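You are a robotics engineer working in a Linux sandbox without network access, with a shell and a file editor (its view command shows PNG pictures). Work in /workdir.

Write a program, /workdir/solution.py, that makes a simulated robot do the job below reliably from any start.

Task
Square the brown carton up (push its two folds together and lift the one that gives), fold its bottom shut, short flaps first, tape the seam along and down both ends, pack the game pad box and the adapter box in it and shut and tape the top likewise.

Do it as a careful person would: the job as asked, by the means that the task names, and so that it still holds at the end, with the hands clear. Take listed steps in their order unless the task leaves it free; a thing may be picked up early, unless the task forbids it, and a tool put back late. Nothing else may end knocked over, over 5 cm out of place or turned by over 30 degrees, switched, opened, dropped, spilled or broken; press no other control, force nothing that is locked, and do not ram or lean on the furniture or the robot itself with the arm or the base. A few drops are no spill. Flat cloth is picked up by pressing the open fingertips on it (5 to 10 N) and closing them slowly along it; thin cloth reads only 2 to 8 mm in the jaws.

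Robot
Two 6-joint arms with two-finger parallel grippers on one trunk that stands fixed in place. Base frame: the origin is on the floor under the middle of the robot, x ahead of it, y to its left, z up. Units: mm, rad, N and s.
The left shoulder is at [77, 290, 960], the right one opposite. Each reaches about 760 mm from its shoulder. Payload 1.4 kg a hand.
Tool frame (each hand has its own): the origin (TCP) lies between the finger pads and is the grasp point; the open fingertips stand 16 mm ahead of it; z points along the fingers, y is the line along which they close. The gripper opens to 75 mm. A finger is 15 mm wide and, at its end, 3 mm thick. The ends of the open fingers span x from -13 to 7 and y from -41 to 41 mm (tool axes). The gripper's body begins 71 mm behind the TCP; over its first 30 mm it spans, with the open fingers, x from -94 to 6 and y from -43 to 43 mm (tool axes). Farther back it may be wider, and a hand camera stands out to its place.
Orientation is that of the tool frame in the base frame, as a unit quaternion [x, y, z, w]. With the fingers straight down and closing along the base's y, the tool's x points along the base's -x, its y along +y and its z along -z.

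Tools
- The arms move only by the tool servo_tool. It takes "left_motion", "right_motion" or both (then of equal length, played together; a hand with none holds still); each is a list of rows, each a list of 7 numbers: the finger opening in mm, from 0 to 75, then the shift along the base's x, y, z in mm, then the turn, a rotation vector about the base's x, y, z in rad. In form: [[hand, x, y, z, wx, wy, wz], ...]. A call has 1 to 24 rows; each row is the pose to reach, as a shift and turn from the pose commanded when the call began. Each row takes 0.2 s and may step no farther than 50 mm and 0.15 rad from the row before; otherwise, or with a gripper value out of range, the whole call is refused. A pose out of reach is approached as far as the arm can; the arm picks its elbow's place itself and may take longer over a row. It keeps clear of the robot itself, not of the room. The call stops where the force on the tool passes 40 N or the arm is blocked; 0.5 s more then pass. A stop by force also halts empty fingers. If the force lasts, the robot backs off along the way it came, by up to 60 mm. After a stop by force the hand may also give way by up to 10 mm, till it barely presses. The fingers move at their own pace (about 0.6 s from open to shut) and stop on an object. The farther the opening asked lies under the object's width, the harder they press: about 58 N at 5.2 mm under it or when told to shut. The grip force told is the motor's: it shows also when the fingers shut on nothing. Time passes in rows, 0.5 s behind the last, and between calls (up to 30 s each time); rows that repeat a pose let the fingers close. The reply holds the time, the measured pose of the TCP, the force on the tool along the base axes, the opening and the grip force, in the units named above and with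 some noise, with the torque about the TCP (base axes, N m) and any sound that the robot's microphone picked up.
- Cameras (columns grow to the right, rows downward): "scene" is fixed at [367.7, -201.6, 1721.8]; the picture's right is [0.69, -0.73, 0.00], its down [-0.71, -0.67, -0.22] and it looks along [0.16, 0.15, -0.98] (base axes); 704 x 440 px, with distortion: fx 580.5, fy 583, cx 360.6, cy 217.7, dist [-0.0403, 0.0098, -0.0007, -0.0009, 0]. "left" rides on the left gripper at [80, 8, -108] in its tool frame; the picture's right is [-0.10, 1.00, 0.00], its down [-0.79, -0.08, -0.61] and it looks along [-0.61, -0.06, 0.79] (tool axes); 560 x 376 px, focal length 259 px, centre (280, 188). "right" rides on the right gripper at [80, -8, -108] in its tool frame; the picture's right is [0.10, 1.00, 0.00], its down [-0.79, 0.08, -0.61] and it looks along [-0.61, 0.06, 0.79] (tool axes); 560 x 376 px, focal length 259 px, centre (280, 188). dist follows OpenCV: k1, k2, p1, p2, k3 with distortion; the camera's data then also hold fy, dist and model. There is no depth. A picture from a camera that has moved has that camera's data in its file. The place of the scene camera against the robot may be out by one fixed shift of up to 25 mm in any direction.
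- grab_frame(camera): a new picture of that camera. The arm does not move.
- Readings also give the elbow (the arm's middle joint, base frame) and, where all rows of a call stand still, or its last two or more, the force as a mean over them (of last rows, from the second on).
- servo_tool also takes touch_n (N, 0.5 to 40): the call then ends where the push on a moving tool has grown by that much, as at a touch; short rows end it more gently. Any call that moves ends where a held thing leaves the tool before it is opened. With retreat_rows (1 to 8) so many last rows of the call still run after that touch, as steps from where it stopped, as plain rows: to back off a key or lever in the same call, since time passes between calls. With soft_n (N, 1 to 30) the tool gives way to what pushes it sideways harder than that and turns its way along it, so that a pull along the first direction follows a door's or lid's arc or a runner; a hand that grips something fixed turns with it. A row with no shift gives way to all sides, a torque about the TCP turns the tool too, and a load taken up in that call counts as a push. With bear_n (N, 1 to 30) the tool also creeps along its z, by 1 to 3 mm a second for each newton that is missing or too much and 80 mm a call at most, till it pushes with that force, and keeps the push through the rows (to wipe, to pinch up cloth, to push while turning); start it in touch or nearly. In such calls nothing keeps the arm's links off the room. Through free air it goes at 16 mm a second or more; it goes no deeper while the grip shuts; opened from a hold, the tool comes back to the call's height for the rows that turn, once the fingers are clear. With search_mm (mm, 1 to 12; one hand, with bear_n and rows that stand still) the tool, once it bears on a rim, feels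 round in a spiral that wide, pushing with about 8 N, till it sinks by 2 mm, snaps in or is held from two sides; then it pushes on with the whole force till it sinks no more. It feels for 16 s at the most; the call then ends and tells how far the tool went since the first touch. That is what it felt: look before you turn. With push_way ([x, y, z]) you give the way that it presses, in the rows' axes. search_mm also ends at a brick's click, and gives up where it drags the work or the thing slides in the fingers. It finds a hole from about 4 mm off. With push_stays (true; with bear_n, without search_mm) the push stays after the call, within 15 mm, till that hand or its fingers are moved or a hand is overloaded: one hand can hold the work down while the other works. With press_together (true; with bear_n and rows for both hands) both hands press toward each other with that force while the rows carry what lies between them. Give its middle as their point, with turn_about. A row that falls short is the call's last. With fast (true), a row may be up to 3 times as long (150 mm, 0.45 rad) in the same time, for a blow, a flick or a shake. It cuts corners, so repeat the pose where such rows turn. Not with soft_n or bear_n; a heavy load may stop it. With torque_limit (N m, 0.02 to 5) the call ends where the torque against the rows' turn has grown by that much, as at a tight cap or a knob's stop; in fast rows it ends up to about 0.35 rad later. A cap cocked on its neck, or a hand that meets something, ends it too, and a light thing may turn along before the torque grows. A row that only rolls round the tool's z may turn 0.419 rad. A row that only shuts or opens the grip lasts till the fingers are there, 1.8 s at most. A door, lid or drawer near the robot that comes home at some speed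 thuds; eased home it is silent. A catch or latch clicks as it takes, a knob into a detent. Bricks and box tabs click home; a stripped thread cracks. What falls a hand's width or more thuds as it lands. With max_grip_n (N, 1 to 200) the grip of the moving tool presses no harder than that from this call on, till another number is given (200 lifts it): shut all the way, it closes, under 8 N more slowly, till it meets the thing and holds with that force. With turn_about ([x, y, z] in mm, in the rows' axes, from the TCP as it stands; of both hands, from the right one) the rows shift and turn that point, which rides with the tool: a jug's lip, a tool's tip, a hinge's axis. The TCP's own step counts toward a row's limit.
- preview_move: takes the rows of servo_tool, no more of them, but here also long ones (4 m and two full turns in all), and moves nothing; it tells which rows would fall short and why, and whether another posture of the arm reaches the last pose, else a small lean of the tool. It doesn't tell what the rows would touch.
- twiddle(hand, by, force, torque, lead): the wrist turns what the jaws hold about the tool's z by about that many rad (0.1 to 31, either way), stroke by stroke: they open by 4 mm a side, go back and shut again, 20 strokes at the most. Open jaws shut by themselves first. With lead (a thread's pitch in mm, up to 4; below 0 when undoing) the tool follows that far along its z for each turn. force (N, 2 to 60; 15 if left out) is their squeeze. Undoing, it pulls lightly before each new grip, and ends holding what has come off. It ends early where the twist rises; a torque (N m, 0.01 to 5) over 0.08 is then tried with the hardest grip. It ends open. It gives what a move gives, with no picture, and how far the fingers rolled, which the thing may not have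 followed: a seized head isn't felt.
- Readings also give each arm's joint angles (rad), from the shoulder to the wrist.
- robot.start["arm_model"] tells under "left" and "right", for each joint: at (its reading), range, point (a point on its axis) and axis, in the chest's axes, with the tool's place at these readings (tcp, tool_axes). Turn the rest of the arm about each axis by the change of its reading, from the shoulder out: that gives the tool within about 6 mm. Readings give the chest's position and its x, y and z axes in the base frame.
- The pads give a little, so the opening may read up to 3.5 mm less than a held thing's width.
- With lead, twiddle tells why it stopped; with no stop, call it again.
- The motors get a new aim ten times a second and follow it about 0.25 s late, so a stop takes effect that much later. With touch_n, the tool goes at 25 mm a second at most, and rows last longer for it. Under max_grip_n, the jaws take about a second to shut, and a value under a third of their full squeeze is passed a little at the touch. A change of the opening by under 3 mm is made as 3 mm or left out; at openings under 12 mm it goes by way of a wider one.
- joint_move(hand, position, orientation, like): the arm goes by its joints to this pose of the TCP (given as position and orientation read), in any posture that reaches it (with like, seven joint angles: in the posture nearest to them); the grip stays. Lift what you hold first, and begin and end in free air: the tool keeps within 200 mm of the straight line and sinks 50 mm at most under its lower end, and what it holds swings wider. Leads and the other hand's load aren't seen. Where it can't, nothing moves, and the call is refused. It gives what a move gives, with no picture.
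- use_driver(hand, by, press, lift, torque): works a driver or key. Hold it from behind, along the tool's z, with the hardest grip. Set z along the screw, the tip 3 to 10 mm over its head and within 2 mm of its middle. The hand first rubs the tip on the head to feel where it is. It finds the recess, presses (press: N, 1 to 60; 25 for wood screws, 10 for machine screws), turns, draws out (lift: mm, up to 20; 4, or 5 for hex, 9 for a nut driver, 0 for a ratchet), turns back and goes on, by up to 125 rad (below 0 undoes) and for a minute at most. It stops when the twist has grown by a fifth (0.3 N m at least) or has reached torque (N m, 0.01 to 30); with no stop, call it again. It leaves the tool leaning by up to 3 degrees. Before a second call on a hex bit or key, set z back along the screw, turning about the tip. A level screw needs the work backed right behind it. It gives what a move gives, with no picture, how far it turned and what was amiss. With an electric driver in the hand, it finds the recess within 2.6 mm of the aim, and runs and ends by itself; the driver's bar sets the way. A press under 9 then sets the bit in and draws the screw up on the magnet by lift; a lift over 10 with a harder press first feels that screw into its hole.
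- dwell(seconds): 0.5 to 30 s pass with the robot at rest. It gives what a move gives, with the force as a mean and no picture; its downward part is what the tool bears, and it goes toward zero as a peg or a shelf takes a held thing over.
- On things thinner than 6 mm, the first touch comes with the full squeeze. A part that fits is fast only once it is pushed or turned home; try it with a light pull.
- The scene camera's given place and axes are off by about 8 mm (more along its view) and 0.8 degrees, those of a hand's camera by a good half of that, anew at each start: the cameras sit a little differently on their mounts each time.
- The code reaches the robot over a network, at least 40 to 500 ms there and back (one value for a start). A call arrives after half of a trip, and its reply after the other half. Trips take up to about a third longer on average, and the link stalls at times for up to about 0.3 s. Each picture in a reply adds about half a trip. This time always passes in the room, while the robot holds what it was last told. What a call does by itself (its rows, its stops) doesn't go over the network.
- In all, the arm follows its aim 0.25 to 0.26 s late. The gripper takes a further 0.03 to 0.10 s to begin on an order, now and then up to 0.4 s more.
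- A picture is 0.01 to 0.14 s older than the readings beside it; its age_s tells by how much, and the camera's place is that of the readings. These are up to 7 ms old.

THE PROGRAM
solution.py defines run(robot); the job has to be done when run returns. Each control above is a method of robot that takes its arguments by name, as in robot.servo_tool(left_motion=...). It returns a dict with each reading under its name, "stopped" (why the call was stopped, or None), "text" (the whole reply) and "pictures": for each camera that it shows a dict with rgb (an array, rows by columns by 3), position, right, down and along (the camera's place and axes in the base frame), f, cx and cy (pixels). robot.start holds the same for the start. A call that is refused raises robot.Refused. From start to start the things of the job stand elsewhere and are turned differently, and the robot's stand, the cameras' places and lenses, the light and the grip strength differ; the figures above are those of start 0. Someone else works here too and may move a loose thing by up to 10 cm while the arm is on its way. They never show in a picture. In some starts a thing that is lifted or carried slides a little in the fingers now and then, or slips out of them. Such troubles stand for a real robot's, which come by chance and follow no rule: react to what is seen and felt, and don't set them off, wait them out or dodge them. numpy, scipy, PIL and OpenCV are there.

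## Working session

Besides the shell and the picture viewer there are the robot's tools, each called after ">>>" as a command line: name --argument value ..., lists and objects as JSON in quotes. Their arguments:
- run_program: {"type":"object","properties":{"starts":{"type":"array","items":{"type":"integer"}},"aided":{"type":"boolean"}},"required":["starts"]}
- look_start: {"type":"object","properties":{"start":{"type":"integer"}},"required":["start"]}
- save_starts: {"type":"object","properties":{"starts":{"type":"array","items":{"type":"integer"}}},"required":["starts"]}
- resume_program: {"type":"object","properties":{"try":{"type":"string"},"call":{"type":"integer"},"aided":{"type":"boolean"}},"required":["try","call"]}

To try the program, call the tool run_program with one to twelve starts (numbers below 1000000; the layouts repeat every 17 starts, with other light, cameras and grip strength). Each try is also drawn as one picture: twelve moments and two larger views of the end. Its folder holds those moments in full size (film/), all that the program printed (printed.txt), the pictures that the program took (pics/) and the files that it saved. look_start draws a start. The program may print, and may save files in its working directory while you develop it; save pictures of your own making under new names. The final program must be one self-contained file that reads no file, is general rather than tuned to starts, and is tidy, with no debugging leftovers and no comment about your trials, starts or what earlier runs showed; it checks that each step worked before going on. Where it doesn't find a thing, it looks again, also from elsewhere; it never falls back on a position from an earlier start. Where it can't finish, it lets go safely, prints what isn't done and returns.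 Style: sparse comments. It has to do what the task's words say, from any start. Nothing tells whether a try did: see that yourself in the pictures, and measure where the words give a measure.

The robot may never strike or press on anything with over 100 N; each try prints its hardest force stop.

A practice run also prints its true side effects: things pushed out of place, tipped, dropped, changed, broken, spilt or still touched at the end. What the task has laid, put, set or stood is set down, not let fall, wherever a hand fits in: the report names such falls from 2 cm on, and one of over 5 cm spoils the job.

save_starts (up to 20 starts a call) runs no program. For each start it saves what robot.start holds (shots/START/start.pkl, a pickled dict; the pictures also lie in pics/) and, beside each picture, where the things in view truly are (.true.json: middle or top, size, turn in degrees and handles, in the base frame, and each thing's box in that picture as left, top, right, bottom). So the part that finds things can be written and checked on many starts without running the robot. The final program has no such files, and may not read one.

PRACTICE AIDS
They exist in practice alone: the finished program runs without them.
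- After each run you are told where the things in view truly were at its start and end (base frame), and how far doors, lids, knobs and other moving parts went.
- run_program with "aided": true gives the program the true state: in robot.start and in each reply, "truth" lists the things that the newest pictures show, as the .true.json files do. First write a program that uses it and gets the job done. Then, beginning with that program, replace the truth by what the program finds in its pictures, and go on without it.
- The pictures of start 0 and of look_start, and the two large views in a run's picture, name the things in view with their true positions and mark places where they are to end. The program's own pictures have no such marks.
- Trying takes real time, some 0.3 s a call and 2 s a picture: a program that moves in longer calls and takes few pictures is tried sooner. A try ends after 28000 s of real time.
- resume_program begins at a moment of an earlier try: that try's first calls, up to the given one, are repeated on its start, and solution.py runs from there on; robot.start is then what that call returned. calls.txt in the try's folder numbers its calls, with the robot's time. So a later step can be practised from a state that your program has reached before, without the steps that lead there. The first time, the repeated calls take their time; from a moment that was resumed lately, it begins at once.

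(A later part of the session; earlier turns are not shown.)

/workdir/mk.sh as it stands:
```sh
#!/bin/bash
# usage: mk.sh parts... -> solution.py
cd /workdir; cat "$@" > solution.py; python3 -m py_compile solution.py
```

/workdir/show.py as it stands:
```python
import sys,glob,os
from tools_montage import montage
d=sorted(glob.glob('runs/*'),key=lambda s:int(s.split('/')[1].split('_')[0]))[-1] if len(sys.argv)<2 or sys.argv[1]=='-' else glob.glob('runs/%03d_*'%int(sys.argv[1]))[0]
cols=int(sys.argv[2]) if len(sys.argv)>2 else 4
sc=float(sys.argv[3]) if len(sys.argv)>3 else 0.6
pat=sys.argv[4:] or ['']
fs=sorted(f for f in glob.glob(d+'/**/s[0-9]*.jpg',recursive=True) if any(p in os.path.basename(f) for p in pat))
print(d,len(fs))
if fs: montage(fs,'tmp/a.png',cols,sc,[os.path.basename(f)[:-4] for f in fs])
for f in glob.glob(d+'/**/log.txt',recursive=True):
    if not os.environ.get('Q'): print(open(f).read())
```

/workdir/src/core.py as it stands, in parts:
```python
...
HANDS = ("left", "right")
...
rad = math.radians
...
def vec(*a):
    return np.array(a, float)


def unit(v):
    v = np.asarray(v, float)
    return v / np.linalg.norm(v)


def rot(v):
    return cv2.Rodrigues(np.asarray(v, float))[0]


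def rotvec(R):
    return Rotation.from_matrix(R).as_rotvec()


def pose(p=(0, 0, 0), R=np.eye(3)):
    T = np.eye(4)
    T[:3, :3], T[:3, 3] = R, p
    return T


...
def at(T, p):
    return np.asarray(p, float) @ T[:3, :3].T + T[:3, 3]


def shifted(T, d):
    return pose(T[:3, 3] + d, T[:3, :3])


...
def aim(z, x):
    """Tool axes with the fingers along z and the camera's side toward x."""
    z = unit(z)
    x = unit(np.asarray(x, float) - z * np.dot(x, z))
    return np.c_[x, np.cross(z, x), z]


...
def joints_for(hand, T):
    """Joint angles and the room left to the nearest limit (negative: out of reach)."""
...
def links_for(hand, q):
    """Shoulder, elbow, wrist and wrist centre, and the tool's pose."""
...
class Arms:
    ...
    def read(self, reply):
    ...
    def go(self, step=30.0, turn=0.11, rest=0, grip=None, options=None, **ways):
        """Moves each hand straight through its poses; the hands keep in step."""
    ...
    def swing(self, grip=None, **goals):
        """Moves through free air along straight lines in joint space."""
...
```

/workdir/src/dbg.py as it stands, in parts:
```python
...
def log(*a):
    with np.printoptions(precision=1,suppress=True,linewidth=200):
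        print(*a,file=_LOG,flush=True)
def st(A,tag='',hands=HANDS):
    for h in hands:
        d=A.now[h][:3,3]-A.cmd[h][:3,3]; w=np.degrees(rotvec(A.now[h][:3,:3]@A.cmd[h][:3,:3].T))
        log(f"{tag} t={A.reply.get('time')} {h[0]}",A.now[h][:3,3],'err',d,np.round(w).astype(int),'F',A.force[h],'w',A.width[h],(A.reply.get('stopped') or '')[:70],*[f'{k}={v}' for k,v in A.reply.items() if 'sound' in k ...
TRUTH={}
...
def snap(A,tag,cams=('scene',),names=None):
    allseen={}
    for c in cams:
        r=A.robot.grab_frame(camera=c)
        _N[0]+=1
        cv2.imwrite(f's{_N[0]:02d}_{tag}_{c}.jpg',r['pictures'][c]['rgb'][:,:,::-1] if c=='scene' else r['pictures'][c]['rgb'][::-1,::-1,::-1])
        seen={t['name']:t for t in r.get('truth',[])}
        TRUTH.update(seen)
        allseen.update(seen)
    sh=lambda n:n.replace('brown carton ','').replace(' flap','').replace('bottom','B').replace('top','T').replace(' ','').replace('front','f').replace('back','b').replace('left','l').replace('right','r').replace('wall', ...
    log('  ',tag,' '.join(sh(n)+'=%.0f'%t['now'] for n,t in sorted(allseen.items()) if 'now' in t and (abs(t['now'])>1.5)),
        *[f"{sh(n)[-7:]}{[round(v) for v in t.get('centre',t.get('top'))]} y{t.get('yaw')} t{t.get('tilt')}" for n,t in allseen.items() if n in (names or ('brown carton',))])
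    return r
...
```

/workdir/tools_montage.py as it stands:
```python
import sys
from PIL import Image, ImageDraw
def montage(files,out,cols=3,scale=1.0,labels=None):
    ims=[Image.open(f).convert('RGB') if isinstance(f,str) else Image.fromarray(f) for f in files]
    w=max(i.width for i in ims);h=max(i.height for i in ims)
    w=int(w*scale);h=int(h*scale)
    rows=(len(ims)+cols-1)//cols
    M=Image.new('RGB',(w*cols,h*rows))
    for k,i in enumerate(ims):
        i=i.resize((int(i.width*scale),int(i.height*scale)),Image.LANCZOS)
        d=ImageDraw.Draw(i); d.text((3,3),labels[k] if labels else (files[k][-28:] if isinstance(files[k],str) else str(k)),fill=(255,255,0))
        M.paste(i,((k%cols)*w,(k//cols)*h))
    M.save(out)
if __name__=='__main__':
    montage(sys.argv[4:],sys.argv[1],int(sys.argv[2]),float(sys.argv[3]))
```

View /workdir/tmp/a.png

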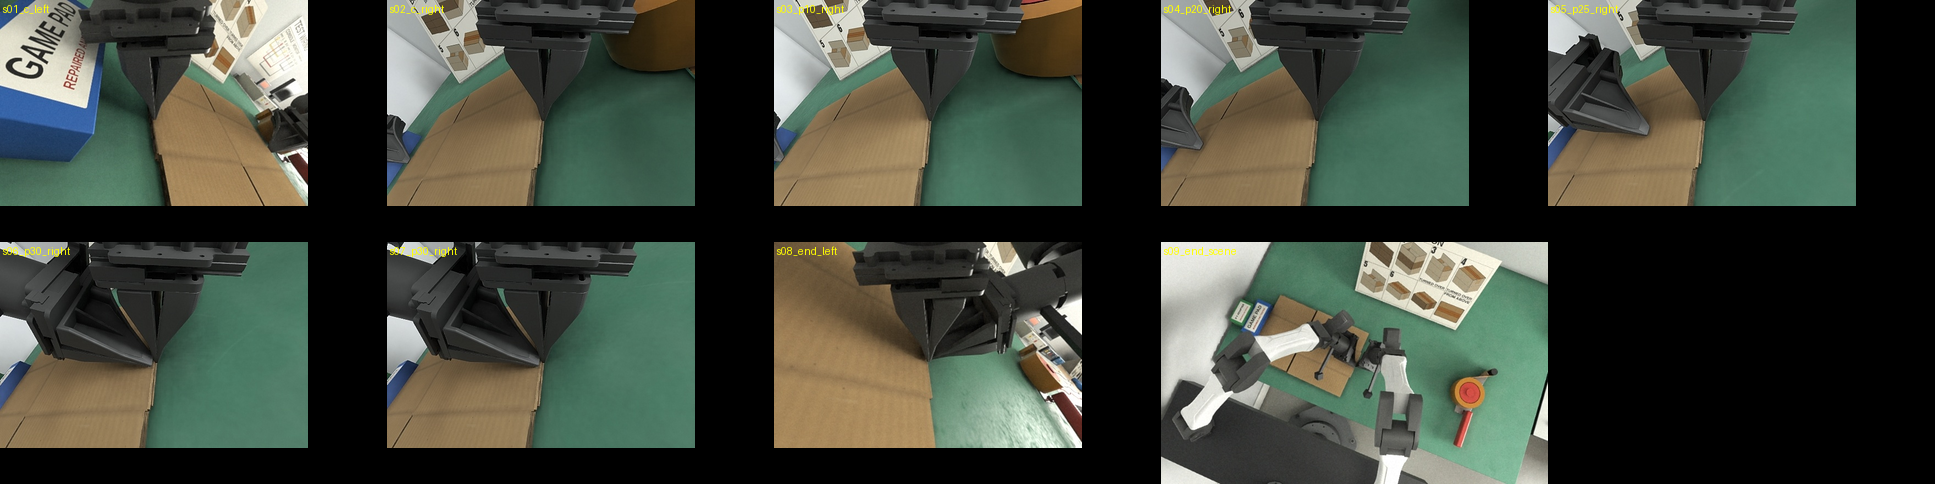

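```bash
cd /workdir && cat >> src/core.py <<'E'


def jacobian(hand, q):
    T = links_for(hand, q)[1]
    J = np.zeros((6, 6))
    for i in range(6):
        U = links_for(hand, q + 1e-4 * np.eye(6)[i])[1]
        J[:, i] = np.r_[(U[:3, 3] - T[:3, 3]) / 1000, rotvec(U[:3, :3] @ T[:3, :3].T)] / 1e-4
    return J
E
python3 - <<'E'
import sys,pickle,glob
sys.path.insert(0,'src')
from core import *
np.set_printoptions(precision=3,suppress=True,linewidth=150)
def tip(p,R,y=0.0,z=16.0): return pose(np.asarray(p,float)-R@vec(-3,y,z),R)
def lean(b): return aim((0,math.sin(rad(b)),-math.cos(rad(b))),-X)
for p,e,w,F,b in [((445,-270.9,914),(8,-65.2,.5),(-13,-3,0),(-1.6,-12.6,3.7),35-17.5),((442.6,-241.7,936.6),(5.6,-91.8,16.5),(-19,-3,0),(-1.1,-17.1,7.7),12.5)]:
    C=pose(vec(*p)-e,lean(b)); N=pose(p,rot(np.radians(w))@lean(b))
    q=joints_for('right',N)[0]; dq=q-joints_for('right',C)[0]
    Ft=vec(*F); r=N[:3,:3]@vec(-3,-37.5,16)/1000
    tau=jacobian('right',q).T@np.r_[Ft,np.cross(r,Ft)]
    print(dq,tau,tau/dq)
R=pickle.load(open(glob.glob('runs/006*/**/rec.pkl',recursive=True)[0],'rb'))
for r in R[:5]:
    for h in HANDS:
        q=r['q'][h]; dq=q-joints_for(h,r['cmd'][h])[0]
        tau=jacobian(h,q).T@np.r_[r['reply'][h+'_contact_force'],r['reply'][h+'_torque']]
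        print(h,dq,tau)
E
```

```text
[-0.066 -0.022 -0.003  0.004  0.227 -0.077] [-4.915 -1.229 -0.231  0.647  2.397 -0.445] [ 74.399  54.984  75.989 165.621  10.555   5.775]
[-0.081 -0.045 -0.013  0.085  0.331 -0.095] [-6.588 -2.653 -0.584  1.362  3.352 -0.697] [81.024 59.395 44.599 16.035 10.115  7.336]
left [-0.001 -0.005  0.     0.01   0.004 -0.004] [ 1.342  0.731  2.152  1.506 -0.215 -0.087]
right [ 0.002 -0.008  0.015 -0.015  0.003  0.005] [0.829 0.777 1.951 1.49  0.17  0.09 ]
left [-0.001 -0.001 -0.005  0.009  0.005 -0.003] [ 0.269 -0.233 -0.049  0.058 -0.142  0.021]
right [ 0.    -0.007  0.006 -0.006  0.004  0.003] [ 0.064 -0.651 -0.778 -0.372 -0.089 -0.007]
left [ 0.001 -0.025 -0.01   0.008 -0.014  0.01 ] [ 0.644 -1.142 -0.211  0.296 -0.475  0.156]
right [ 0.006 -0.038 -0.007  0.057 -0.026  0.006] [ 0.73  -2.183 -0.194  0.884 -0.274  0.094]
left [ 0.001  0.007 -0.01  -0.004 -0.012  0.006] [ 0.109 -0.311 -0.62  -0.351 -0.065  0.075]
right [ 0.    -0.001 -0.006  0.013 -0.012  0.003] [-0.482 -1.116 -1.153 -0.548  0.019 -0.071]
left [-0.008 -0.004 -0.005  0.017 -0.002 -0.01 ] [-0.087 -0.242  0.485  0.472 -0.129 -0.023]
right [-0.009  0.    -0.008  0.002 -0.004 -0.002] [-0.751 -0.798 -0.778 -0.366  0.051 -0.092]
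```

```bash
cd /workdir && cat >> src/core.py <<'E'


STIFF = vec(80, 80, 80, 10, 10, 10)


def loaded(hand, T, force, point=(0, 0, 16)):
    """The command under which the soft arm rests at T while a point of the tool exerts this force."""
    q = joints_for(hand, T)[0]
    wrench = np.r_[force, np.cross(T[:3, :3] @ np.asarray(point, float) / 1000, force)]
    return links_for(hand, q + jacobian(hand, q).T @ wrench / STIFF)[1]
E
cat > src/e1.py <<'E'

def tip(p,R,y=0.0,z=16.0):
    return pose(np.asarray(p,float)-R@vec(-3,y,z),R)
def lean(b):  # fingers down, leaning so that they point toward +y by b degrees
    return aim((0,math.sin(rad(b)),-math.cos(rad(b))),-X)
def run(robot):
    A=Arms(robot)
    PT={'left':vec(-3,0,16),'right':vec(-3,-37.5,16)}
    L=lambda y,z,b=-15: tip((440,y,z),lean(b))
    Rr=lambda y,z,b=15: tip((440,y,z),lean(b),-37.5)
    tips=lambda: [at(A.now[h],PT[h]) for h in HANDS]
    A.swing(left=L(45,860),right=Rr(-375,860),grip={'left':0})
    A.go(left=L(45,755),right=Rr(-370,755),rest=1)
    A.go(left=L(45,724),right=Rr(-370,724),step=5,rest=2); st(A,'down')
    zl,zr=[t[2] for t in tips()]
    log(zl,zr)
    A.go(left=L(45,zl+0),right=Rr(-370,zr+0),step=5,rest=2)
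    A.go(left=L(20,zl+0),right=Rr(-350,zr+0),step=3,rest=2); st(A,'contact')
    yl,yr=[t[1] for t in tips()]; log(tips())
    snap(A,'c',('left','right'))
    for f,h in ((6,0),(8,12),(14,15),(20,15),(25,15),(30,15),(34,15),(20,30),(10,50)):
        Tl,Tr=L(yl,zl),Rr(yr,zr+h)
        A.go(left=loaded('left',Tl,vec(0,-f,-3),PT['left']),right=loaded('right',Tr,vec(0,f,0),PT['right']),step=6,rest=2)
        log('F',f,h,tips(),[np.degrees(rotvec(A.now[k][:3,:3]@T[:3,:3].T)) for k,T in zip(HANDS,(Tl,Tr))],A.force['left'],A.force['right'],A.reply['stopped'])
        snap(A,f'p{f}',('right',))
        if A.reply['stopped']: break
    snap(A,'end',('left','scene'))
E
./mk.sh src/core.py src/dbg.py src/e1.py
```

```text
(no output)
```

>>> run_program --starts '[15]' --aided true

```text
start 15: the program ran to its end; ended at 24 s after 21 calls; force stops 0; side effects: carton left is still touched; picture: runs/007_start15/film.png
truly, at the start (base frame, mm): brown carton middle [440.0, -85.0, 742.0], turned -90.0 degrees; game pad box middle [450.0, 125.0, 760.0], turned -90.0 degrees; brown carton inside top [395.0, -85.0, 823.0], turned -90.0 degrees; adapter box middle [450.0, 220.0, 765.0], turned -90.0 degrees; red tape gun middle [460.0, -494.0, 769.0], turned 0.0 degrees; brown carton right bottom flap middle [353.0, -275.0, 745.0], turned to -0.0 degrees (shut 90.0, open 0.0); brown carton back bottom flap middle [349.0, -245.0, 751.0], turned to 0.0 degrees (shut 90.0, open 0.0); brown carton left bottom flap middle [353.0, -55.0, 748.0], turned to 0.0 degrees (shut 90.0, open 0.0); brown carton left wall middle [440.0, -55.0, 748.0], turned to 2.0 degrees (shut 90.0, open 0.0); brown carton front bottom flap middle [349.0, -85.0, 742.0], turned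 to 0.0 degrees (shut 90.0, open 0.0); brown carton back wall middle [440.0, -245.0, 751.0], turned to 178.0 degrees (shut 90.0, open 0.0); brown carton left top flap middle [527.0, -55.0, 748.0], turned to 0.0 degrees (shut 90.0, open 0.0); brown carton front top flap middle [531.0, -85.0, 742.0], turned to 0.0 degrees (shut 90.0, open 0.0); brown carton back top flap middle [531.0, -245.0, 751.0], turned to 0.0 degrees (shut 90.0, open 0.0)
truly, at the end (base frame, mm): brown carton middle [441.0, -96.0, 742.0], turned -90.0 degrees; game pad box middle [450.0, 125.0, 760.0], turned -90.0 degrees; brown carton inside top [397.0, -96.0, 824.0], turned -90.0 degrees; adapter box middle [450.0, 220.0, 765.0], turned -90.0 degrees; brown carton back wall middle [441.0, -256.0, 751.0], turned to 178.0 degrees (shut 90.0, open 0.0); brown carton left wall middle [441.0, -66.0, 749.0], turned to 2.0 degrees (shut 90.0, open 0.0); brown carton back bottom flap middle [349.0, -255.0, 751.0], turned to 0.1 degrees (shut 90.0, open 0.0); brown carton left bottom flap middle [354.0, -65.0, 749.0], turned to 0.1 degrees (shut 90.0, open 0.0); brown carton back top flap middle [532.0, -256.0, 751.0], turned to 0.1 degrees (shut 90.0, open 0.0); brown carton left top flap middle [529.0, -66.0, 749.0], turned to 0.1 degrees (shut 90.0, open 0.0); brown carton front bottom flap middle [350.0, -96.0, 742.0], turned to -0.0 degrees (shut 90.0, open 0.0); brown carton front top flap middle [533.0, -96.0, 742.0], turned to -0.0 degrees (shut 90.0, open 0.0); red tape gun middle [460.0, -494.0, 769.0], turned 0.0 degrees; leaflet middle [810.0, -165.0, 873.0], turned -90.0 degrees
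truly, parts that move: brown carton right bottom flap turns from 90 (shut) to 0 (open) degrees: -0 at the start, -0 to -0 on the way, -0 at the end; brown carton back bottom flap turns from 90 (shut) to 0 (open) degrees: 0 at the start, 0 to 0.1 on the way, 0.1 at the end; brown carton left bottom flap turns from 90 (shut) to 0 (open) degrees: 0 at the start, 0 to 0.1 on the way, 0.1 at the end; brown carton left wall turns from 90 (shut) to 0 (open) degrees: 2 at the start, 2 to 2.1 on the way, 2 at the end; brown carton front bottom flap turns from 90 (shut) to 0 (open) degrees: 0 at the start, 0 to 0 on the way, -0 at the end; brown carton back wall turns from 90 (shut) to 0 (open) degrees: 178 at the start, 177.9 to 178 on the way, 178 at the end; brown carton left top flap turns from 90 (shut) to 0 (open) degrees: 0 at the start, 0 to 0.1 on the way, 0.1 at the end; brown carton front top flap turns from 90 (shut) to 0 (open) degrees: 0 at the start, 0 to 0 on the way, -0 at the end
```

```bash
cd /workdir; python3 show.py - 5 0.55
```

```text
runs/007_start15 10
down t=5.9 l [437.8  49.3 752.3] err [ 0.8  0.2 12.8] [0 0 0] F [-1.4  1.9  5.2] w 0.0 
down t=5.9 r [ 437.6 -338.4  764.3] err [ 0.6 -0.5 15.1] [0 0 0] F [-3.1  0.4  7. ] w 74.9 
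736.8555505517677 739.2383494500465
contact t=10.5 l [437.6  28.3 754.7] err [0.6 4.2 2.4] [0 0 0] F [-1.4  1.8  2.1] w 0.0 
contact t=10.5 r [ 437.6 -326.2  764.7] err [ 0.6 -8.3  0.3] [-1  0  0] F [ 2.6 -2.4  0.9] w 74.9 
[array([440.5,  24.2, 739.2]), array([ 440.5, -358.9,  740.3])]
   c bW=178 lW=2 ncarton[440, -89, 742] y-90.0 t0
F 6 0 [array([440.3,  21.4, 739.4]), array([ 439.3, -355.8,  740.6])] [array([-0.4, -0.1,  0. ]), array([-0.1,  0.1,  0.4])] [1.5 5.1 3. ] [-2.7 -4.1  0.6] None
   p6 bW=178 lW=2 ncarton[440, -90, 742] y-90.0 t0
F 8 12 [array([440.2,  20.7, 739.7]), array([ 438.5, -354.9,  747. ])] [array([-0.5, -0. , -0.1]), array([0.4, 0.4, 0.3])] [1.6 6.8 3.4] [-0.2 -7.  -1.3] None
   p8 bW=178 lW=2 ncarton[440, -90, 744] y-90.0 t1
F 14 15 [array([440.2,  18.8, 739.9]), array([ 438.2, -352.6,  750.7])] [array([-0.9, -0.1, -0.2]), array([1.2, 0.4, 0.2])] [-0.6 13.2  3.2] [  1.1 -13.5  -1.1] None
   p14 bW=178 lW=2 ncarton[440, -90, 745] y-90.0 t2
F 20 15 [array([440. ,  16.7, 740.5]), array([ 438.6, -350.4,  753.1])] [array([-1.3, -0.2, -0.3]), array([1.6, 0.4, 0.4])] [-4.5 21.4  2.6] [ -2.1 -18.3   0. ] None
   p20 bW=178 lW=2 ncarton[440, -90, 745] y-90.0 t2
F 25 15 [array([439.6,  15. , 741.1]), array([ 438.8, -348.8,  753.5])] [array([-1.7, -0.1, -0.5]), array([1.7, 0.3, 0.5])] [ 0.3 23.8  3.1] [  1.5 -24.2  -0.2] None
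   p25 bW=178 lW=2 ncarton[440, -90, 745] y-90.0 t2
   TEXT ['stops so far: 1']
F 30 15 [array([433.2,  23.9, 739.2]), array([ 441.4, -360.5,  753.8])] [array([ 1.4,  0.3, -1.9]), array([-1.7, -0.4,  2. ])] [-6.5 31.8  3. ] [ -5.  -27.2   1.4] stopped in row 8 (right hand): the arm was blocked (hand on something outside); the commanded pose is now the measured one
   p30 bW=178 lW=2 ncarton[441, -92, 742] y-90.0 t0
   end bW=178 lW=2 ncarton[441, -96, 742] y-90.0 t0
```

View /workdir/tmp/a.png

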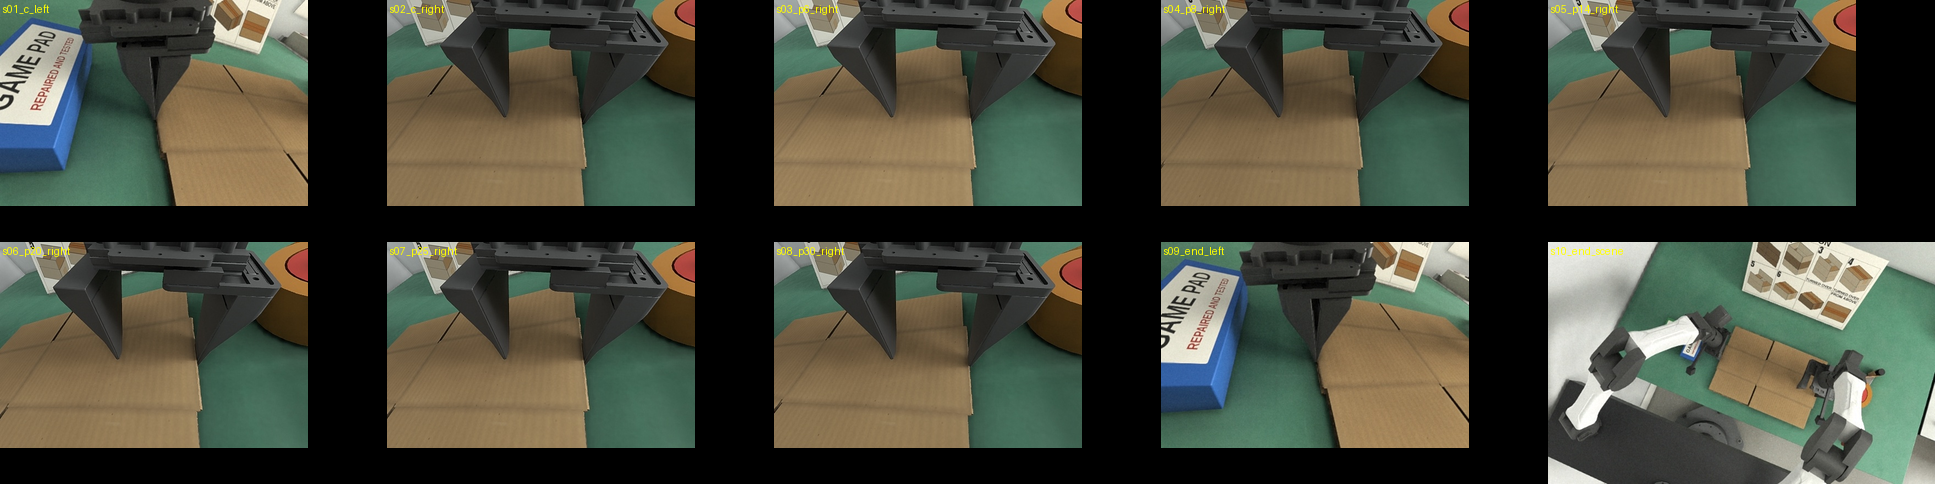

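```bash
cd /workdir; ls runs/007*/pics | head -30 | tr '\n' ' '; python3 - <<'E'
from PIL import Image
import glob
fs=sorted(glob.glob('runs/007*/pics/*right.png'));fl=sorted(glob.glob('runs/007*/pics/*left.png'))
a=Image.open(fs[-2]).rotate(180).crop((300,110,440,340)).resize((560,920),Image.BICUBIC)
b=Image.open(fl[1]).rotate(180).crop((220,150,360,376)).resize((560,904),Image.BICUBIC)
c=Image.open(sorted(glob.glob('runs/004*/pics/*right.png'))[1]).rotate(180).crop((280,100,420,376)).resize((467,920),Image.BICUBIC)
M=Image.new('RGB',(1600,920));M.paste(a,(0,0));M.paste(b,(560,0));M.paste(c,(1120,0));M.save('tmp/a.png')
E
```

```text
000_left.json 000_left.png 000_right.json 000_right.png 000_scene.json 000_scene.png 007_left.json 007_left.png 008_right.json 008_right.png 011_right.json 011_right.png 013_right.json 013_right.png 015_right.json 015_right.png 018_right.json 018_right.png 020_right.json 020_right.png 022_right.json 022_right.png 023_left.json 023_left.png 024_scene.json 024_scene.png 
```

View /workdir/tmp/a.png

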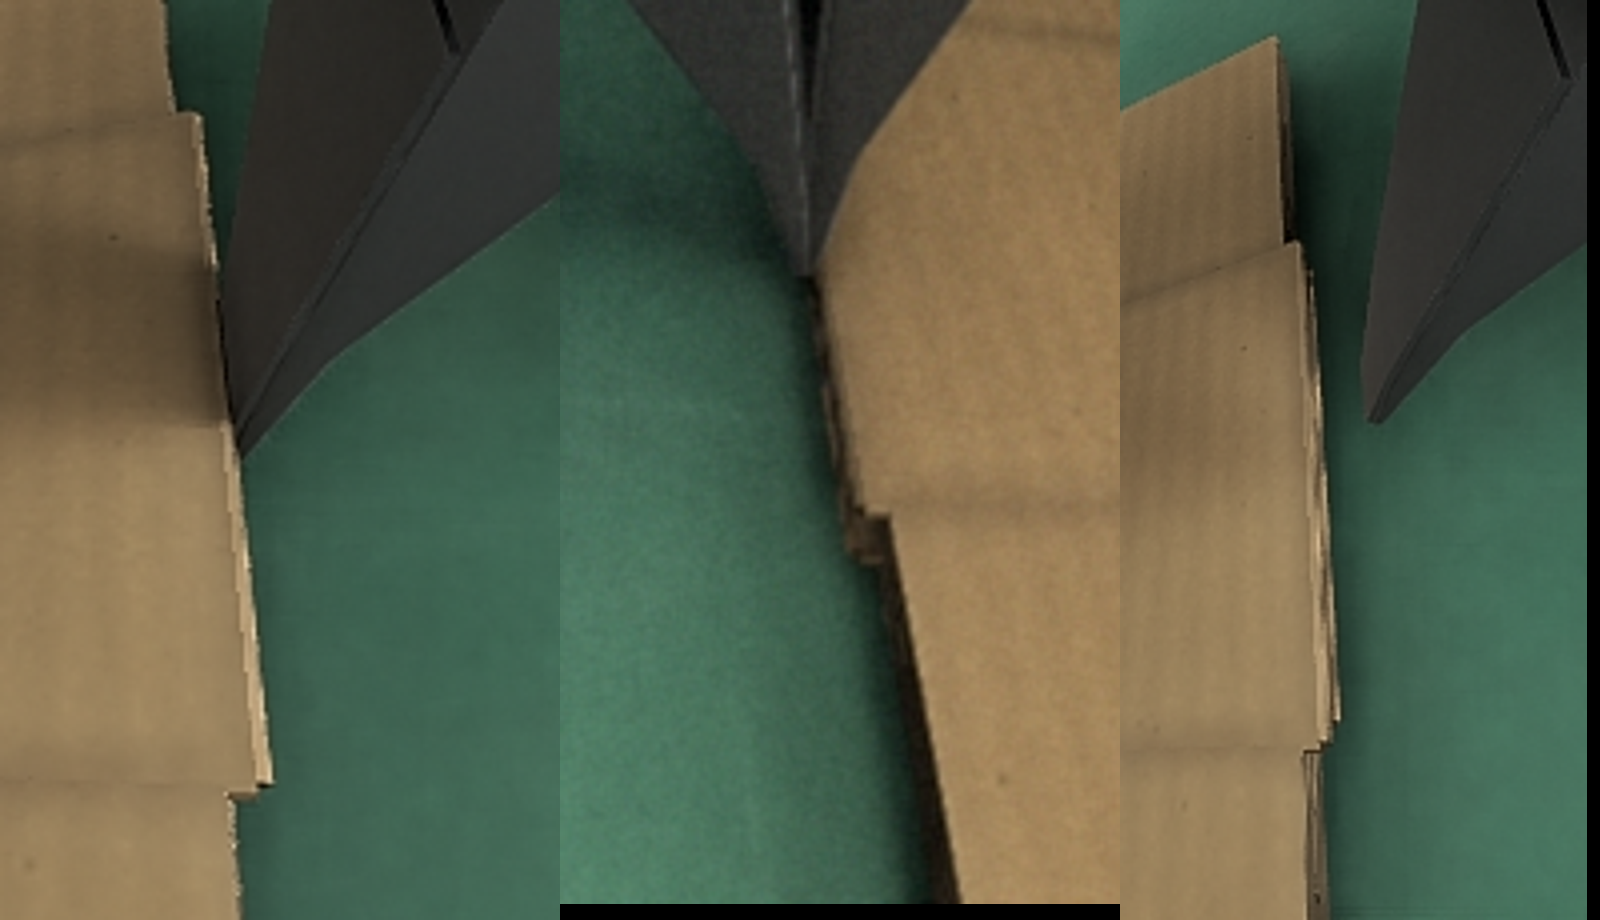

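```bash
cd /workdir && python3 - <<'E'
s=open('src/e1.py').read()
s=s.replace("PT={'left':vec(-3,0,16),'right':vec(-3,-37.5,16)}","PT={'left':vec(-3,37.5,16),'right':vec(-3,0,16)}")
s=s.replace("L=lambda y,z,b=-15: tip((440,y,z),lean(b))","L=lambda y,z,b=-18: tip((440,y,z),lean(b),37.5)")
s=s.replace("Rr=lambda y,z,b=15: tip((440,y,z),lean(b),-37.5)","Rr=lambda y,z,b=-8: tip((440,y,z),lean(b))")
s=s.replace("grip={'left':0})","grip={'right':0})")
s=s.replace("((6,0),(8,12),(14,15),(20,15),(25,15),(30,15),(34,15),(20,30),(10,50))","((6,0),(10,12),(16,15),(21,15),(26,15),(26,30),(15,45),(8,60))")
s=s.replace("Rr(-370,","Rr(-375,")
s=s.replace("log('F',f,h,tips(),[np.degrees(rotvec(A.now[k][:3,:3]@T[:3,:3].T)) for k,T in zip(HANDS,(Tl,Tr))],","log('F',f,h,*tips(),")
open('src/e1.py','w').write(s)
E
./mk.sh src/core.py src/dbg.py src/e1.py
```

```text
(no output)
```

>>> run_program --starts '[15]' --aided true

```text
start 15: the program ran to its end; ended at 29 s after 25 calls; force stops 0; side effects: carton is still touched; carton left is still touched; carton back is still touched; picture: runs/008_start15/film.png
truly, at the start (base frame, mm): brown carton middle [440.0, -85.0, 742.0], turned -90.0 degrees; game pad box middle [450.0, 125.0, 760.0], turned -90.0 degrees; brown carton inside top [395.0, -85.0, 823.0], turned -90.0 degrees; adapter box middle [450.0, 220.0, 765.0], turned -90.0 degrees; red tape gun middle [460.0, -494.0, 769.0], turned 0.0 degrees; brown carton right bottom flap middle [353.0, -275.0, 745.0], turned to -0.0 degrees (shut 90.0, open 0.0); brown carton back bottom flap middle [349.0, -245.0, 751.0], turned to 0.0 degrees (shut 90.0, open 0.0); brown carton left bottom flap middle [353.0, -55.0, 748.0], turned to 0.0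 degrees (shut 90.0, open 0.0); brown carton left wall middle [440.0, -55.0, 748.0], turned to 2.0 degrees (shut 90.0, open 0.0); brown carton front bottom flap middle [349.0, -85.0, 742.0], turned to 0.0 degrees (shut 90.0, open 0.0); brown carton back wall middle [440.0, -245.0, 751.0], turned to 178.0 degrees (shut 90.0, open 0.0); brown carton left top flap middle [527.0, -55.0, 748.0], turned to 0.0 degrees (shut 90.0, open 0.0); brown carton front top flap middle [531.0, -85.0, 742.0], turned to 0.0 degrees (shut 90.0, open 0.0); brown carton back top flap middle [531.0, -245.0, 751.0], turned to 0.0 degrees (shut 90.0, open 0.0)
truly, at the end (base frame, mm): brown carton middle [440.0, -84.0, 750.0], turned -91.0 degrees; game pad box middle [450.0, 125.0, 760.0], turned -90.0 degrees; brown carton inside top [395.0, -77.0, 831.0], turned -91.0 degrees; adapter box middle [450.0, 220.0, 765.0], turned -90.0 degrees; brown carton left wall middle [440.0, -50.0, 769.0], turned to 12.6 degrees (shut 90.0, open 0.0); brown carton right wall middle [437.0, -271.0, 780.0], turned to 12.6 degrees (shut 90.0, open 0.0); brown carton left bottom flap middle [353.0, -49.0, 769.0], turned to 0.0 degrees (shut 90.0, open 0.0); brown carton left top flap middle [528.0, -51.0, 769.0], turned to -0.0 degrees (shut 90.0, open 0.0); brown carton back wall middle [438.0, -237.0, 799.0], turned to 167.4 degrees (shut 90.0, open 0.0); brown carton front bottom flap middle [348.0, -83.0, 750.0], turned to 0.1 degrees (shut 90.0, open 0.0); brown carton right bottom flap middle [350.0, -269.0, 780.0], turned to -0.0 degrees (shut 90.0, open 0.0); brown carton front top flap middle [531.0, -85.0, 750.0], turned to 0.0 degrees (shut 90.0, open 0.0); brown carton back bottom flap middle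 [346.0, -235.0, 799.0], turned to 0.0 degrees (shut 90.0, open 0.0); brown carton back top flap middle [529.0, -238.0, 799.0], turned to -0.0 degrees (shut 90.0, open 0.0); red tape gun middle [460.0, -494.0, 769.0], turned 0.0 degrees; leaflet middle [810.0, -165.0, 873.0], turned -90.0 degrees
truly, parts that move: brown carton right bottom flap turns from 90 (shut) to 0 (open) degrees: -0 at the start, -0 to -0 on the way, -0 at the end; brown carton back bottom flap turns from 90 (shut) to 0 (open) degrees: 0 at the start, 0 to 0 on the way, 0 at the end; brown carton left bottom flap turns from 90 (shut) to 0 (open) degrees: 0 at the start, 0 to 0 on the way, 0 at the end; brown carton left wall turns from 90 (shut) to 0 (open) degrees: 2 at the start, 2 to 16.6 on the way, 12.6 at the end; brown carton front bottom flap turns from 90 (shut) to 0 (open) degrees: 0 at the start, 0 to 0.1 on the way, 0.1 at the end; brown carton back wall turns from 90 (shut) to 0 (open) degrees: 178 at the start, 163.4 to 178 on the way, 167.4 at the end; brown carton left top flap turns from 90 (shut) to 0 (open) degrees: 0 at the start, 0 to 0 on the way, -0 at the end; brown carton front top flap turns from 90 (shut) to 0 (open) degrees: 0 at the start, 0 to 0 on the way, 0 at the end
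```

```bash
cd /workdir; python3 show.py - 6 0.45
```

```text
runs/008_start15 12
down t=5.7 l [437.3  14.3 765.5] err [ 0.3  0.  14.7] [0 0 0] F [-2.   1.9  6. ] w 74.9 
down t=5.7 r [ 438.  -371.9  755.3] err [ 1.   0.9 15.5] [0 0 0] F [-2.7  0.8  7.4] w 0.0 
738.7352708936166 739.4680264745244
contact t=10.3 l [437.6  -2.7 766.1] err [0.6 8.  0.6] [1 0 0] F [-3.1  3.6  0.9] w 74.9 
contact t=10.3 r [ 438.  -355.8  756.2] err [ 1.  -8.   0.9] [-1  0  0] F [ 2.6 -2.4  0.4] w 0.0 
[array([440.2,  28.5, 739.8]), array([ 441.1, -358.3,  740.4])]
   c bW=178 lW=2 ncarton[440, -83, 742] y-90.0 t0
F 6 0 [439.5  27.5 739.3] [ 439.9 -355.9  740. ] [2.5 4.1 3. ] [ 1.2 -5.8  0.4] None
   p6 bW=178 lW=2 ncarton[440, -83, 742] y-90.0 t0
F 10 12 [439.6  25.9 739.6] [ 437.3 -354.   747.6] [-2.6 10.7  2.6] [ 1.7 -9.3 -1.1] None
   p10 bW=178 lW=2 ncarton[439, -83, 744] y-91.0 t1
F 16 15 [439.3  23.9 740.2] [ 437.4 -351.5  752.4] [ 1.1 14.7  3. ] [  0.  -15.9  -0.3] None
   p16 bW=178 lW=2 ncarton[439, -83, 745] y-91.0 t2
F 21 15 [438.9  22.1 740.4] [ 437.5 -349.8  753.1] [ 0.  20.2  2.4] [  1.2 -19.9   0.4] None
   p21 bW=178 lW=2 ncarton[439, -83, 746] y-91.0 t2
F 26 15 [438.7  20.6 740.7] [ 437.6 -347.   755.8] [ 3.5 23.5  3.2] [  0.6 -24.6   1.6] None
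   p26 bW=172 lW=8 ncarton[439, -83, 742] y-91.0 t0
F 26 30 [438.7  20.5 740.7] [ 438.  -344.4  771.5] [ 1.2 23.7  2.9] [ -0.6 -23.    2.1] None
   p26 bW=166 lW=14 rW=14 ncarton[439, -83, 742] y-91.0 t0
F 15 45 [439.6  23.5 739.7] [ 437.2 -346.5  781.8] [-4.4 16.3  3.5] [  0.6 -12.3  -0.3] None
   p15 bW=163 lW=17 rW=17 ncarton[440, -84, 742] y-91.0 t0
F 8 60 [440.3  25.4 739.4] [ 437.1 -348.5  796. ] [-2.4  8.7  2.5] [-0.9 -6.1 -0.6] None
   p8 bW=167 lW=13 rW=13 ncarton[440, -84, 750] y-91.0 t4
   end bW=167 lW=13 rW=13 ncarton[440, -84, 750] y-91.0 t4
```

View /workdir/tmp/a.png

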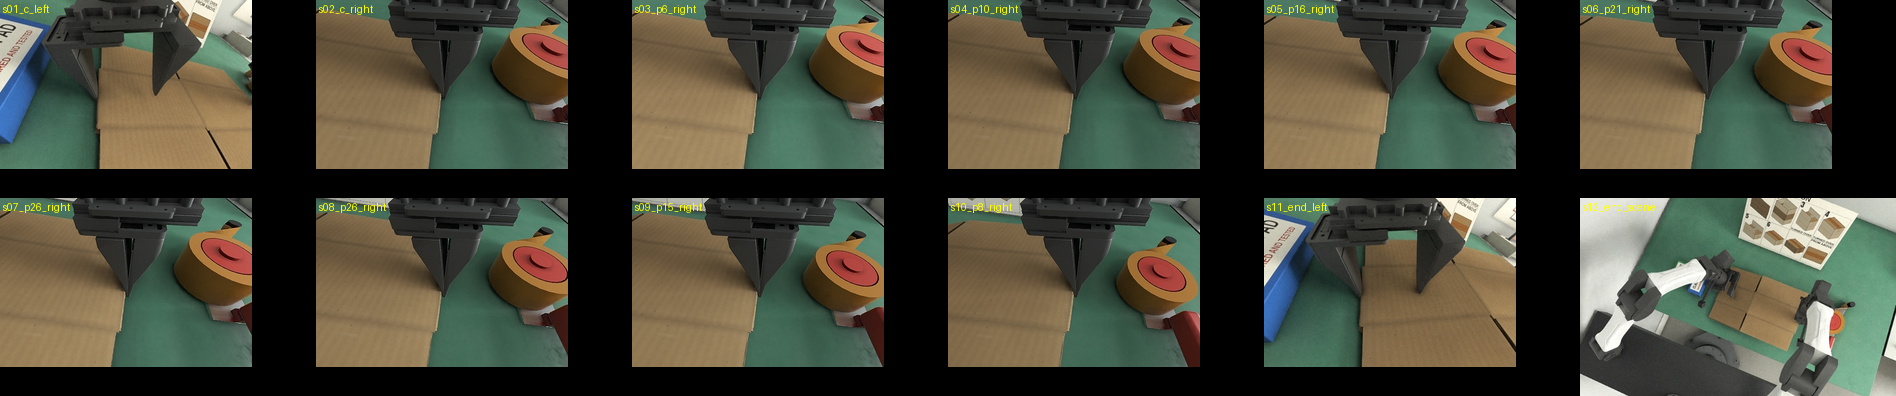

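```bash
cd /workdir && sed -i "s/'=%.0f'%t\['now'\]/'=%g'%t['now']/; s/if 'now' in t and (abs(t\['now'\])>1.5))/if 'now' in t and abs(t['now'])>1.5 and not (n.endswith('back wall') and any(k.endswith(('left wall','right wall')) for k in allseen)))/" src/dbg.py && cat > src/e1.py <<'E'

def tip(p,R,y=0.0,z=16.0):
    return pose(np.asarray(p,float)-R@vec(-3,y,z),R)
def lean(b):  # fingers down, leaning so that they point toward +y by b degrees
    return aim((0,math.sin(rad(b)),-math.cos(rad(b))),-X)
def run(robot):
    A=Arms(robot)
    PT={'left':vec(-3,0,16),'right':vec(-3,0,16)}
    L=lambda y,z,b=-28: tip((440,y,z),lean(b))
    Rr=lambda y,z,b=-8: tip((440,y,z),lean(b))
    tips=lambda: [at(A.now[h],PT[h]) for h in HANDS]
    A.swing(left=L(45,860),right=Rr(-375,860),grip={'left':0,'right':0})
    A.go(left=L(42,755),right=Rr(-375,755),rest=1)
    A.go(left=L(42,724),right=Rr(-375,724),step=5,rest=2)
    zl,zr=[t[2] for t in tips()]
    A.go(left=L(42,zl-3),right=Rr(-375,zr+0),step=5,rest=2)
    A.go(left=L(20,zl-3),right=Rr(-350,zr+0),step=3,rest=2)
    yl,yr=[t[1] for t in tips()]; log(zl,zr,*tips())
    for f,h in ((6,0),(10,12),(18,18),(20,18),(22,18),(24,18),(26,18)):
        Tl,Tr=L(yl,zl),Rr(yr,zr+h)
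        A.go(left=loaded('left',Tl,vec(0,-f,-5),PT['left']),right=loaded('right',Tr,vec(0,f,0),PT['right']),step=6,rest=5)
        log('F',f,h,*tips(),A.force['left'],A.force['right'],A.reply['stopped'])
        if f>15: 
            snap(A,f'p{f}',('right',))
            if TRUTH['brown carton left wall']['now']>4: break
        if A.reply['stopped']: return
    def at_(th,f,lift=0):
        c,s=math.cos(rad(th)),math.sin(rad(th))
        sh=-50*min(1,max(0,th-15)/50)
        Tl=L(yl+sh,zl+2,-28-max(0,th-60)*0.45); Tr=Rr(yr+sh+163*(1-c)-3*s,zr+163*s-5)
        d=unit(vec(0,220+160*c,-160*s))
        return loaded('left',Tl,vec(0,-f*d[1],-2),PT['left']),loaded('right',Tr,f*d,PT['right'])
    def arc(ths,fs):
        w=[at_(t,f) for t,f in zip(ths,fs)]
        A.go(left=[a for a,b in w],right=[b for a,b in w],step=8,rest=2)
        log(ths[-1],*tips(),A.force['left'],A.force['right'],A.reply['stopped']); snap(A,f'th{ths[-1]}')
    arc([14,20,30],[15,8,4]); arc([40,50,60],[3,3,3]); arc([70,80,90],[3,3,3])
    for th in (90,100,110):
        if th>90: arc([th-10,th],[3,3])
        A.go(right=shifted(A.now['right'],vec(0,-70,5)),step=8,rest=2); snap(A,'rel')
    robot.dwell(seconds=20); snap(A,'wait',('scene','right','left'))
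E
./mk.sh src/core.py src/dbg.py src/e1.py
```

```text
(no output)
```

>>> run_program --starts '[15]' --aided true

```text
start 15: the program ran to its end; ended at 65 s after 29 calls; force stops 0; side effects: none; picture: runs/009_start15/film.png
truly, at the start (base frame, mm): brown carton middle [440.0, -85.0, 742.0], turned -90.0 degrees; game pad box middle [450.0, 125.0, 760.0], turned -90.0 degrees; brown carton inside top [395.0, -85.0, 823.0], turned -90.0 degrees; adapter box middle [450.0, 220.0, 765.0], turned -90.0 degrees; red tape gun middle [460.0, -494.0, 769.0], turned 0.0 degrees; brown carton right bottom flap middle [353.0, -275.0, 745.0], turned to -0.0 degrees (shut 90.0, open 0.0); brown carton back bottom flap middle [349.0, -245.0, 751.0], turned to 0.0 degrees (shut 90.0, open 0.0); brown carton left bottom flap middle [353.0, -55.0, 748.0], turned to 0.0 degrees (shut 90.0, open 0.0); brown carton left wall middle [440.0, -55.0, 748.0], turned to 2.0 degrees (shut 90.0, open 0.0); brown carton front bottom flap middle [349.0, -85.0, 742.0], turned to 0.0 degrees (shut 90.0, open 0.0); brown carton back wall middle [440.0, -245.0, 751.0], turned to 178.0 degrees (shut 90.0, open 0.0); brown carton left top flap middle [527.0, -55.0, 748.0], turned to 0.0 degrees (shut 90.0, open 0.0); brown carton front top flap middle [531.0, -85.0, 742.0], turned to 0.0 degrees (shut 90.0, open 0.0); brown carton back top flap middle [531.0, -245.0, 751.0], turned to 0.0 degrees (shut 90.0, open 0.0)
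truly, at the end (base frame, mm): brown carton middle [436.0, -138.0, 742.0], turned -89.0 degrees; game pad box middle [450.0, 125.0, 760.0], turned -90.0 degrees; brown carton inside top [391.0, -139.0, 823.0], turned -89.0 degrees; adapter box middle [450.0, 220.0, 765.0], turned -90.0 degrees; brown carton back wall middle [438.0, -280.0, 819.0], turned to 152.6 degrees (shut 90.0, open 0.0); brown carton left wall middle [435.0, -98.0, 782.0], turned to 27.4 degrees (shut 90.0, open 0.0); brown carton left bottom flap middle [347.0, -100.0, 782.0], turned to 0.0 degrees (shut 90.0, open 0.0); brown carton back top flap middle [530.0, -278.0, 819.0], turned to 0.0 degrees (shut 90.0, open 0.0); brown carton back bottom flap middle [347.0, -282.0, 819.0], turned to 0.0 degrees (shut 90.0, open 0.0); brown carton left top flap middle [522.0, -97.0, 782.0], turned to 0.0 degrees (shut 90.0, open 0.0); brown carton front bottom flap middle [344.0, -140.0, 742.0], turned to 1.0 degrees (shut 90.0, open 0.0); brown carton front top flap middle [527.0, -136.0, 742.0], turned to 0.3 degrees (shut 90.0, open 0.0); red tape gun middle [460.0, -494.0, 769.0], turned 0.0 degrees; leaflet middle [810.0, -165.0, 873.0], turned -90.0 degrees
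truly, parts that move: brown carton right bottom flap turns from 90 (shut) to 0 (open) degrees: -0 at the start, -0 to -0 on the way, -0 at the end; brown carton back bottom flap turns from 90 (shut) to 0 (open) degrees: 0 at the start, 0 to 0 on the way, 0 at the end; brown carton left bottom flap turns from 90 (shut) to 0 (open) degrees: 0 at the start, 0 to 0 on the way, 0 at the end; brown carton left wall turns from 90 (shut) to 0 (open) degrees: 2 at the start, 2 to 87.9 on the way, 27.4 at the end; brown carton front bottom flap turns from 90 (shut) to 0 (open) degrees: 0 at the start, 0 to 1 on the way, 1 at the end; brown carton back wall turns from 90 (shut) to 0 (open) degrees: 178 at the start, 92.1 to 178 on the way, 152.6 at the end; brown carton left top flap turns from 90 (shut) to 0 (open) degrees: 0 at the start, 0 to 0 on the way, 0 at the end; brown carton front top flap turns from 90 (shut) to 0 (open) degrees: 0 at the start, 0 to 0.3 on the way, 0.3 at the end
```

```bash
cd /workdir; python3 show.py - 4 0.6 th rel wait
```

```text
runs/009_start15 11
735.3561376920328 739.361818766979 [439.6  26.6 735.7] [ 440.7 -359.6  740.3]
F 6 0 [439.   25.7 735.5] [ 440.  -357.5  740.2] [0.5 5.5 4.9] [-1.8 -5.2  0.2] None
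F 10 12 [438.9  24.6 735.8] [ 437.6 -355.7  747.5] [ 0.2 10.   4.9] [ 0.3 -9.7 -1.1] None
F 18 18 [438.9  22.  736.4] [ 438.6 -352.3  755.6] [-1.5 17.6  4.7] [  1.9 -17.5   0.2] None
   p18 lW=7.7 ncarton[441, -85, 742] y-91.0 t0
30 [442.2  21.8 735.8] [ 437.  -352.7  809.9] [-0.4  6.3  2.8] [-0.3 -3.7 -1.1] None
   th30 lW=5.7 ncarton[440, -87, 759] y-91.0 t9
60 [442.6  19.1 736.1] [ 440.1 -335.7  874.6] [-3.  13.6  7.7] [ 0.1 -5.6  0.7] None
   th60 lW=5.6 ncarton[441, -85, 778] y-91.0 t19
90 [441.  -15.8 734.4] [ 437.1 -249.6  895. ] [-0.5  3.5  1.9] [-1.9 -2.3  0.9] None
   th90 lW=87.9 rW=87.9 ncarton[437, -126, 743] y-91.0 t1
   rel lW=27.5 ncarton[437, -131, 742] y-90.0 t0
100 [436.6 -27.5 734.4] [ 442.2 -209.1  891. ] [-0.9  0.5  1.5] [-3.3 -1.6 -0.6] None
   th100 lW=27.4 ncarton[435, -138, 742] y-89.0 t0
   rel lW=27.4 ncarton[435, -138, 742] y-89.0 t0
110 [437.7 -26.7 734.4] [ 442.1 -181.6  882.9] [-0.5 -0.   1.6] [-4.8 -1.9 -0.8] None
   th110 lW=27.4 ncarton[436, -138, 742] y-89.0 t0
   rel lW=27.4 ncarton[436, -138, 742] y-89.0 t0
   wait lW=27.4 ncarton[436, -138, 742] y-89.0 t0
```

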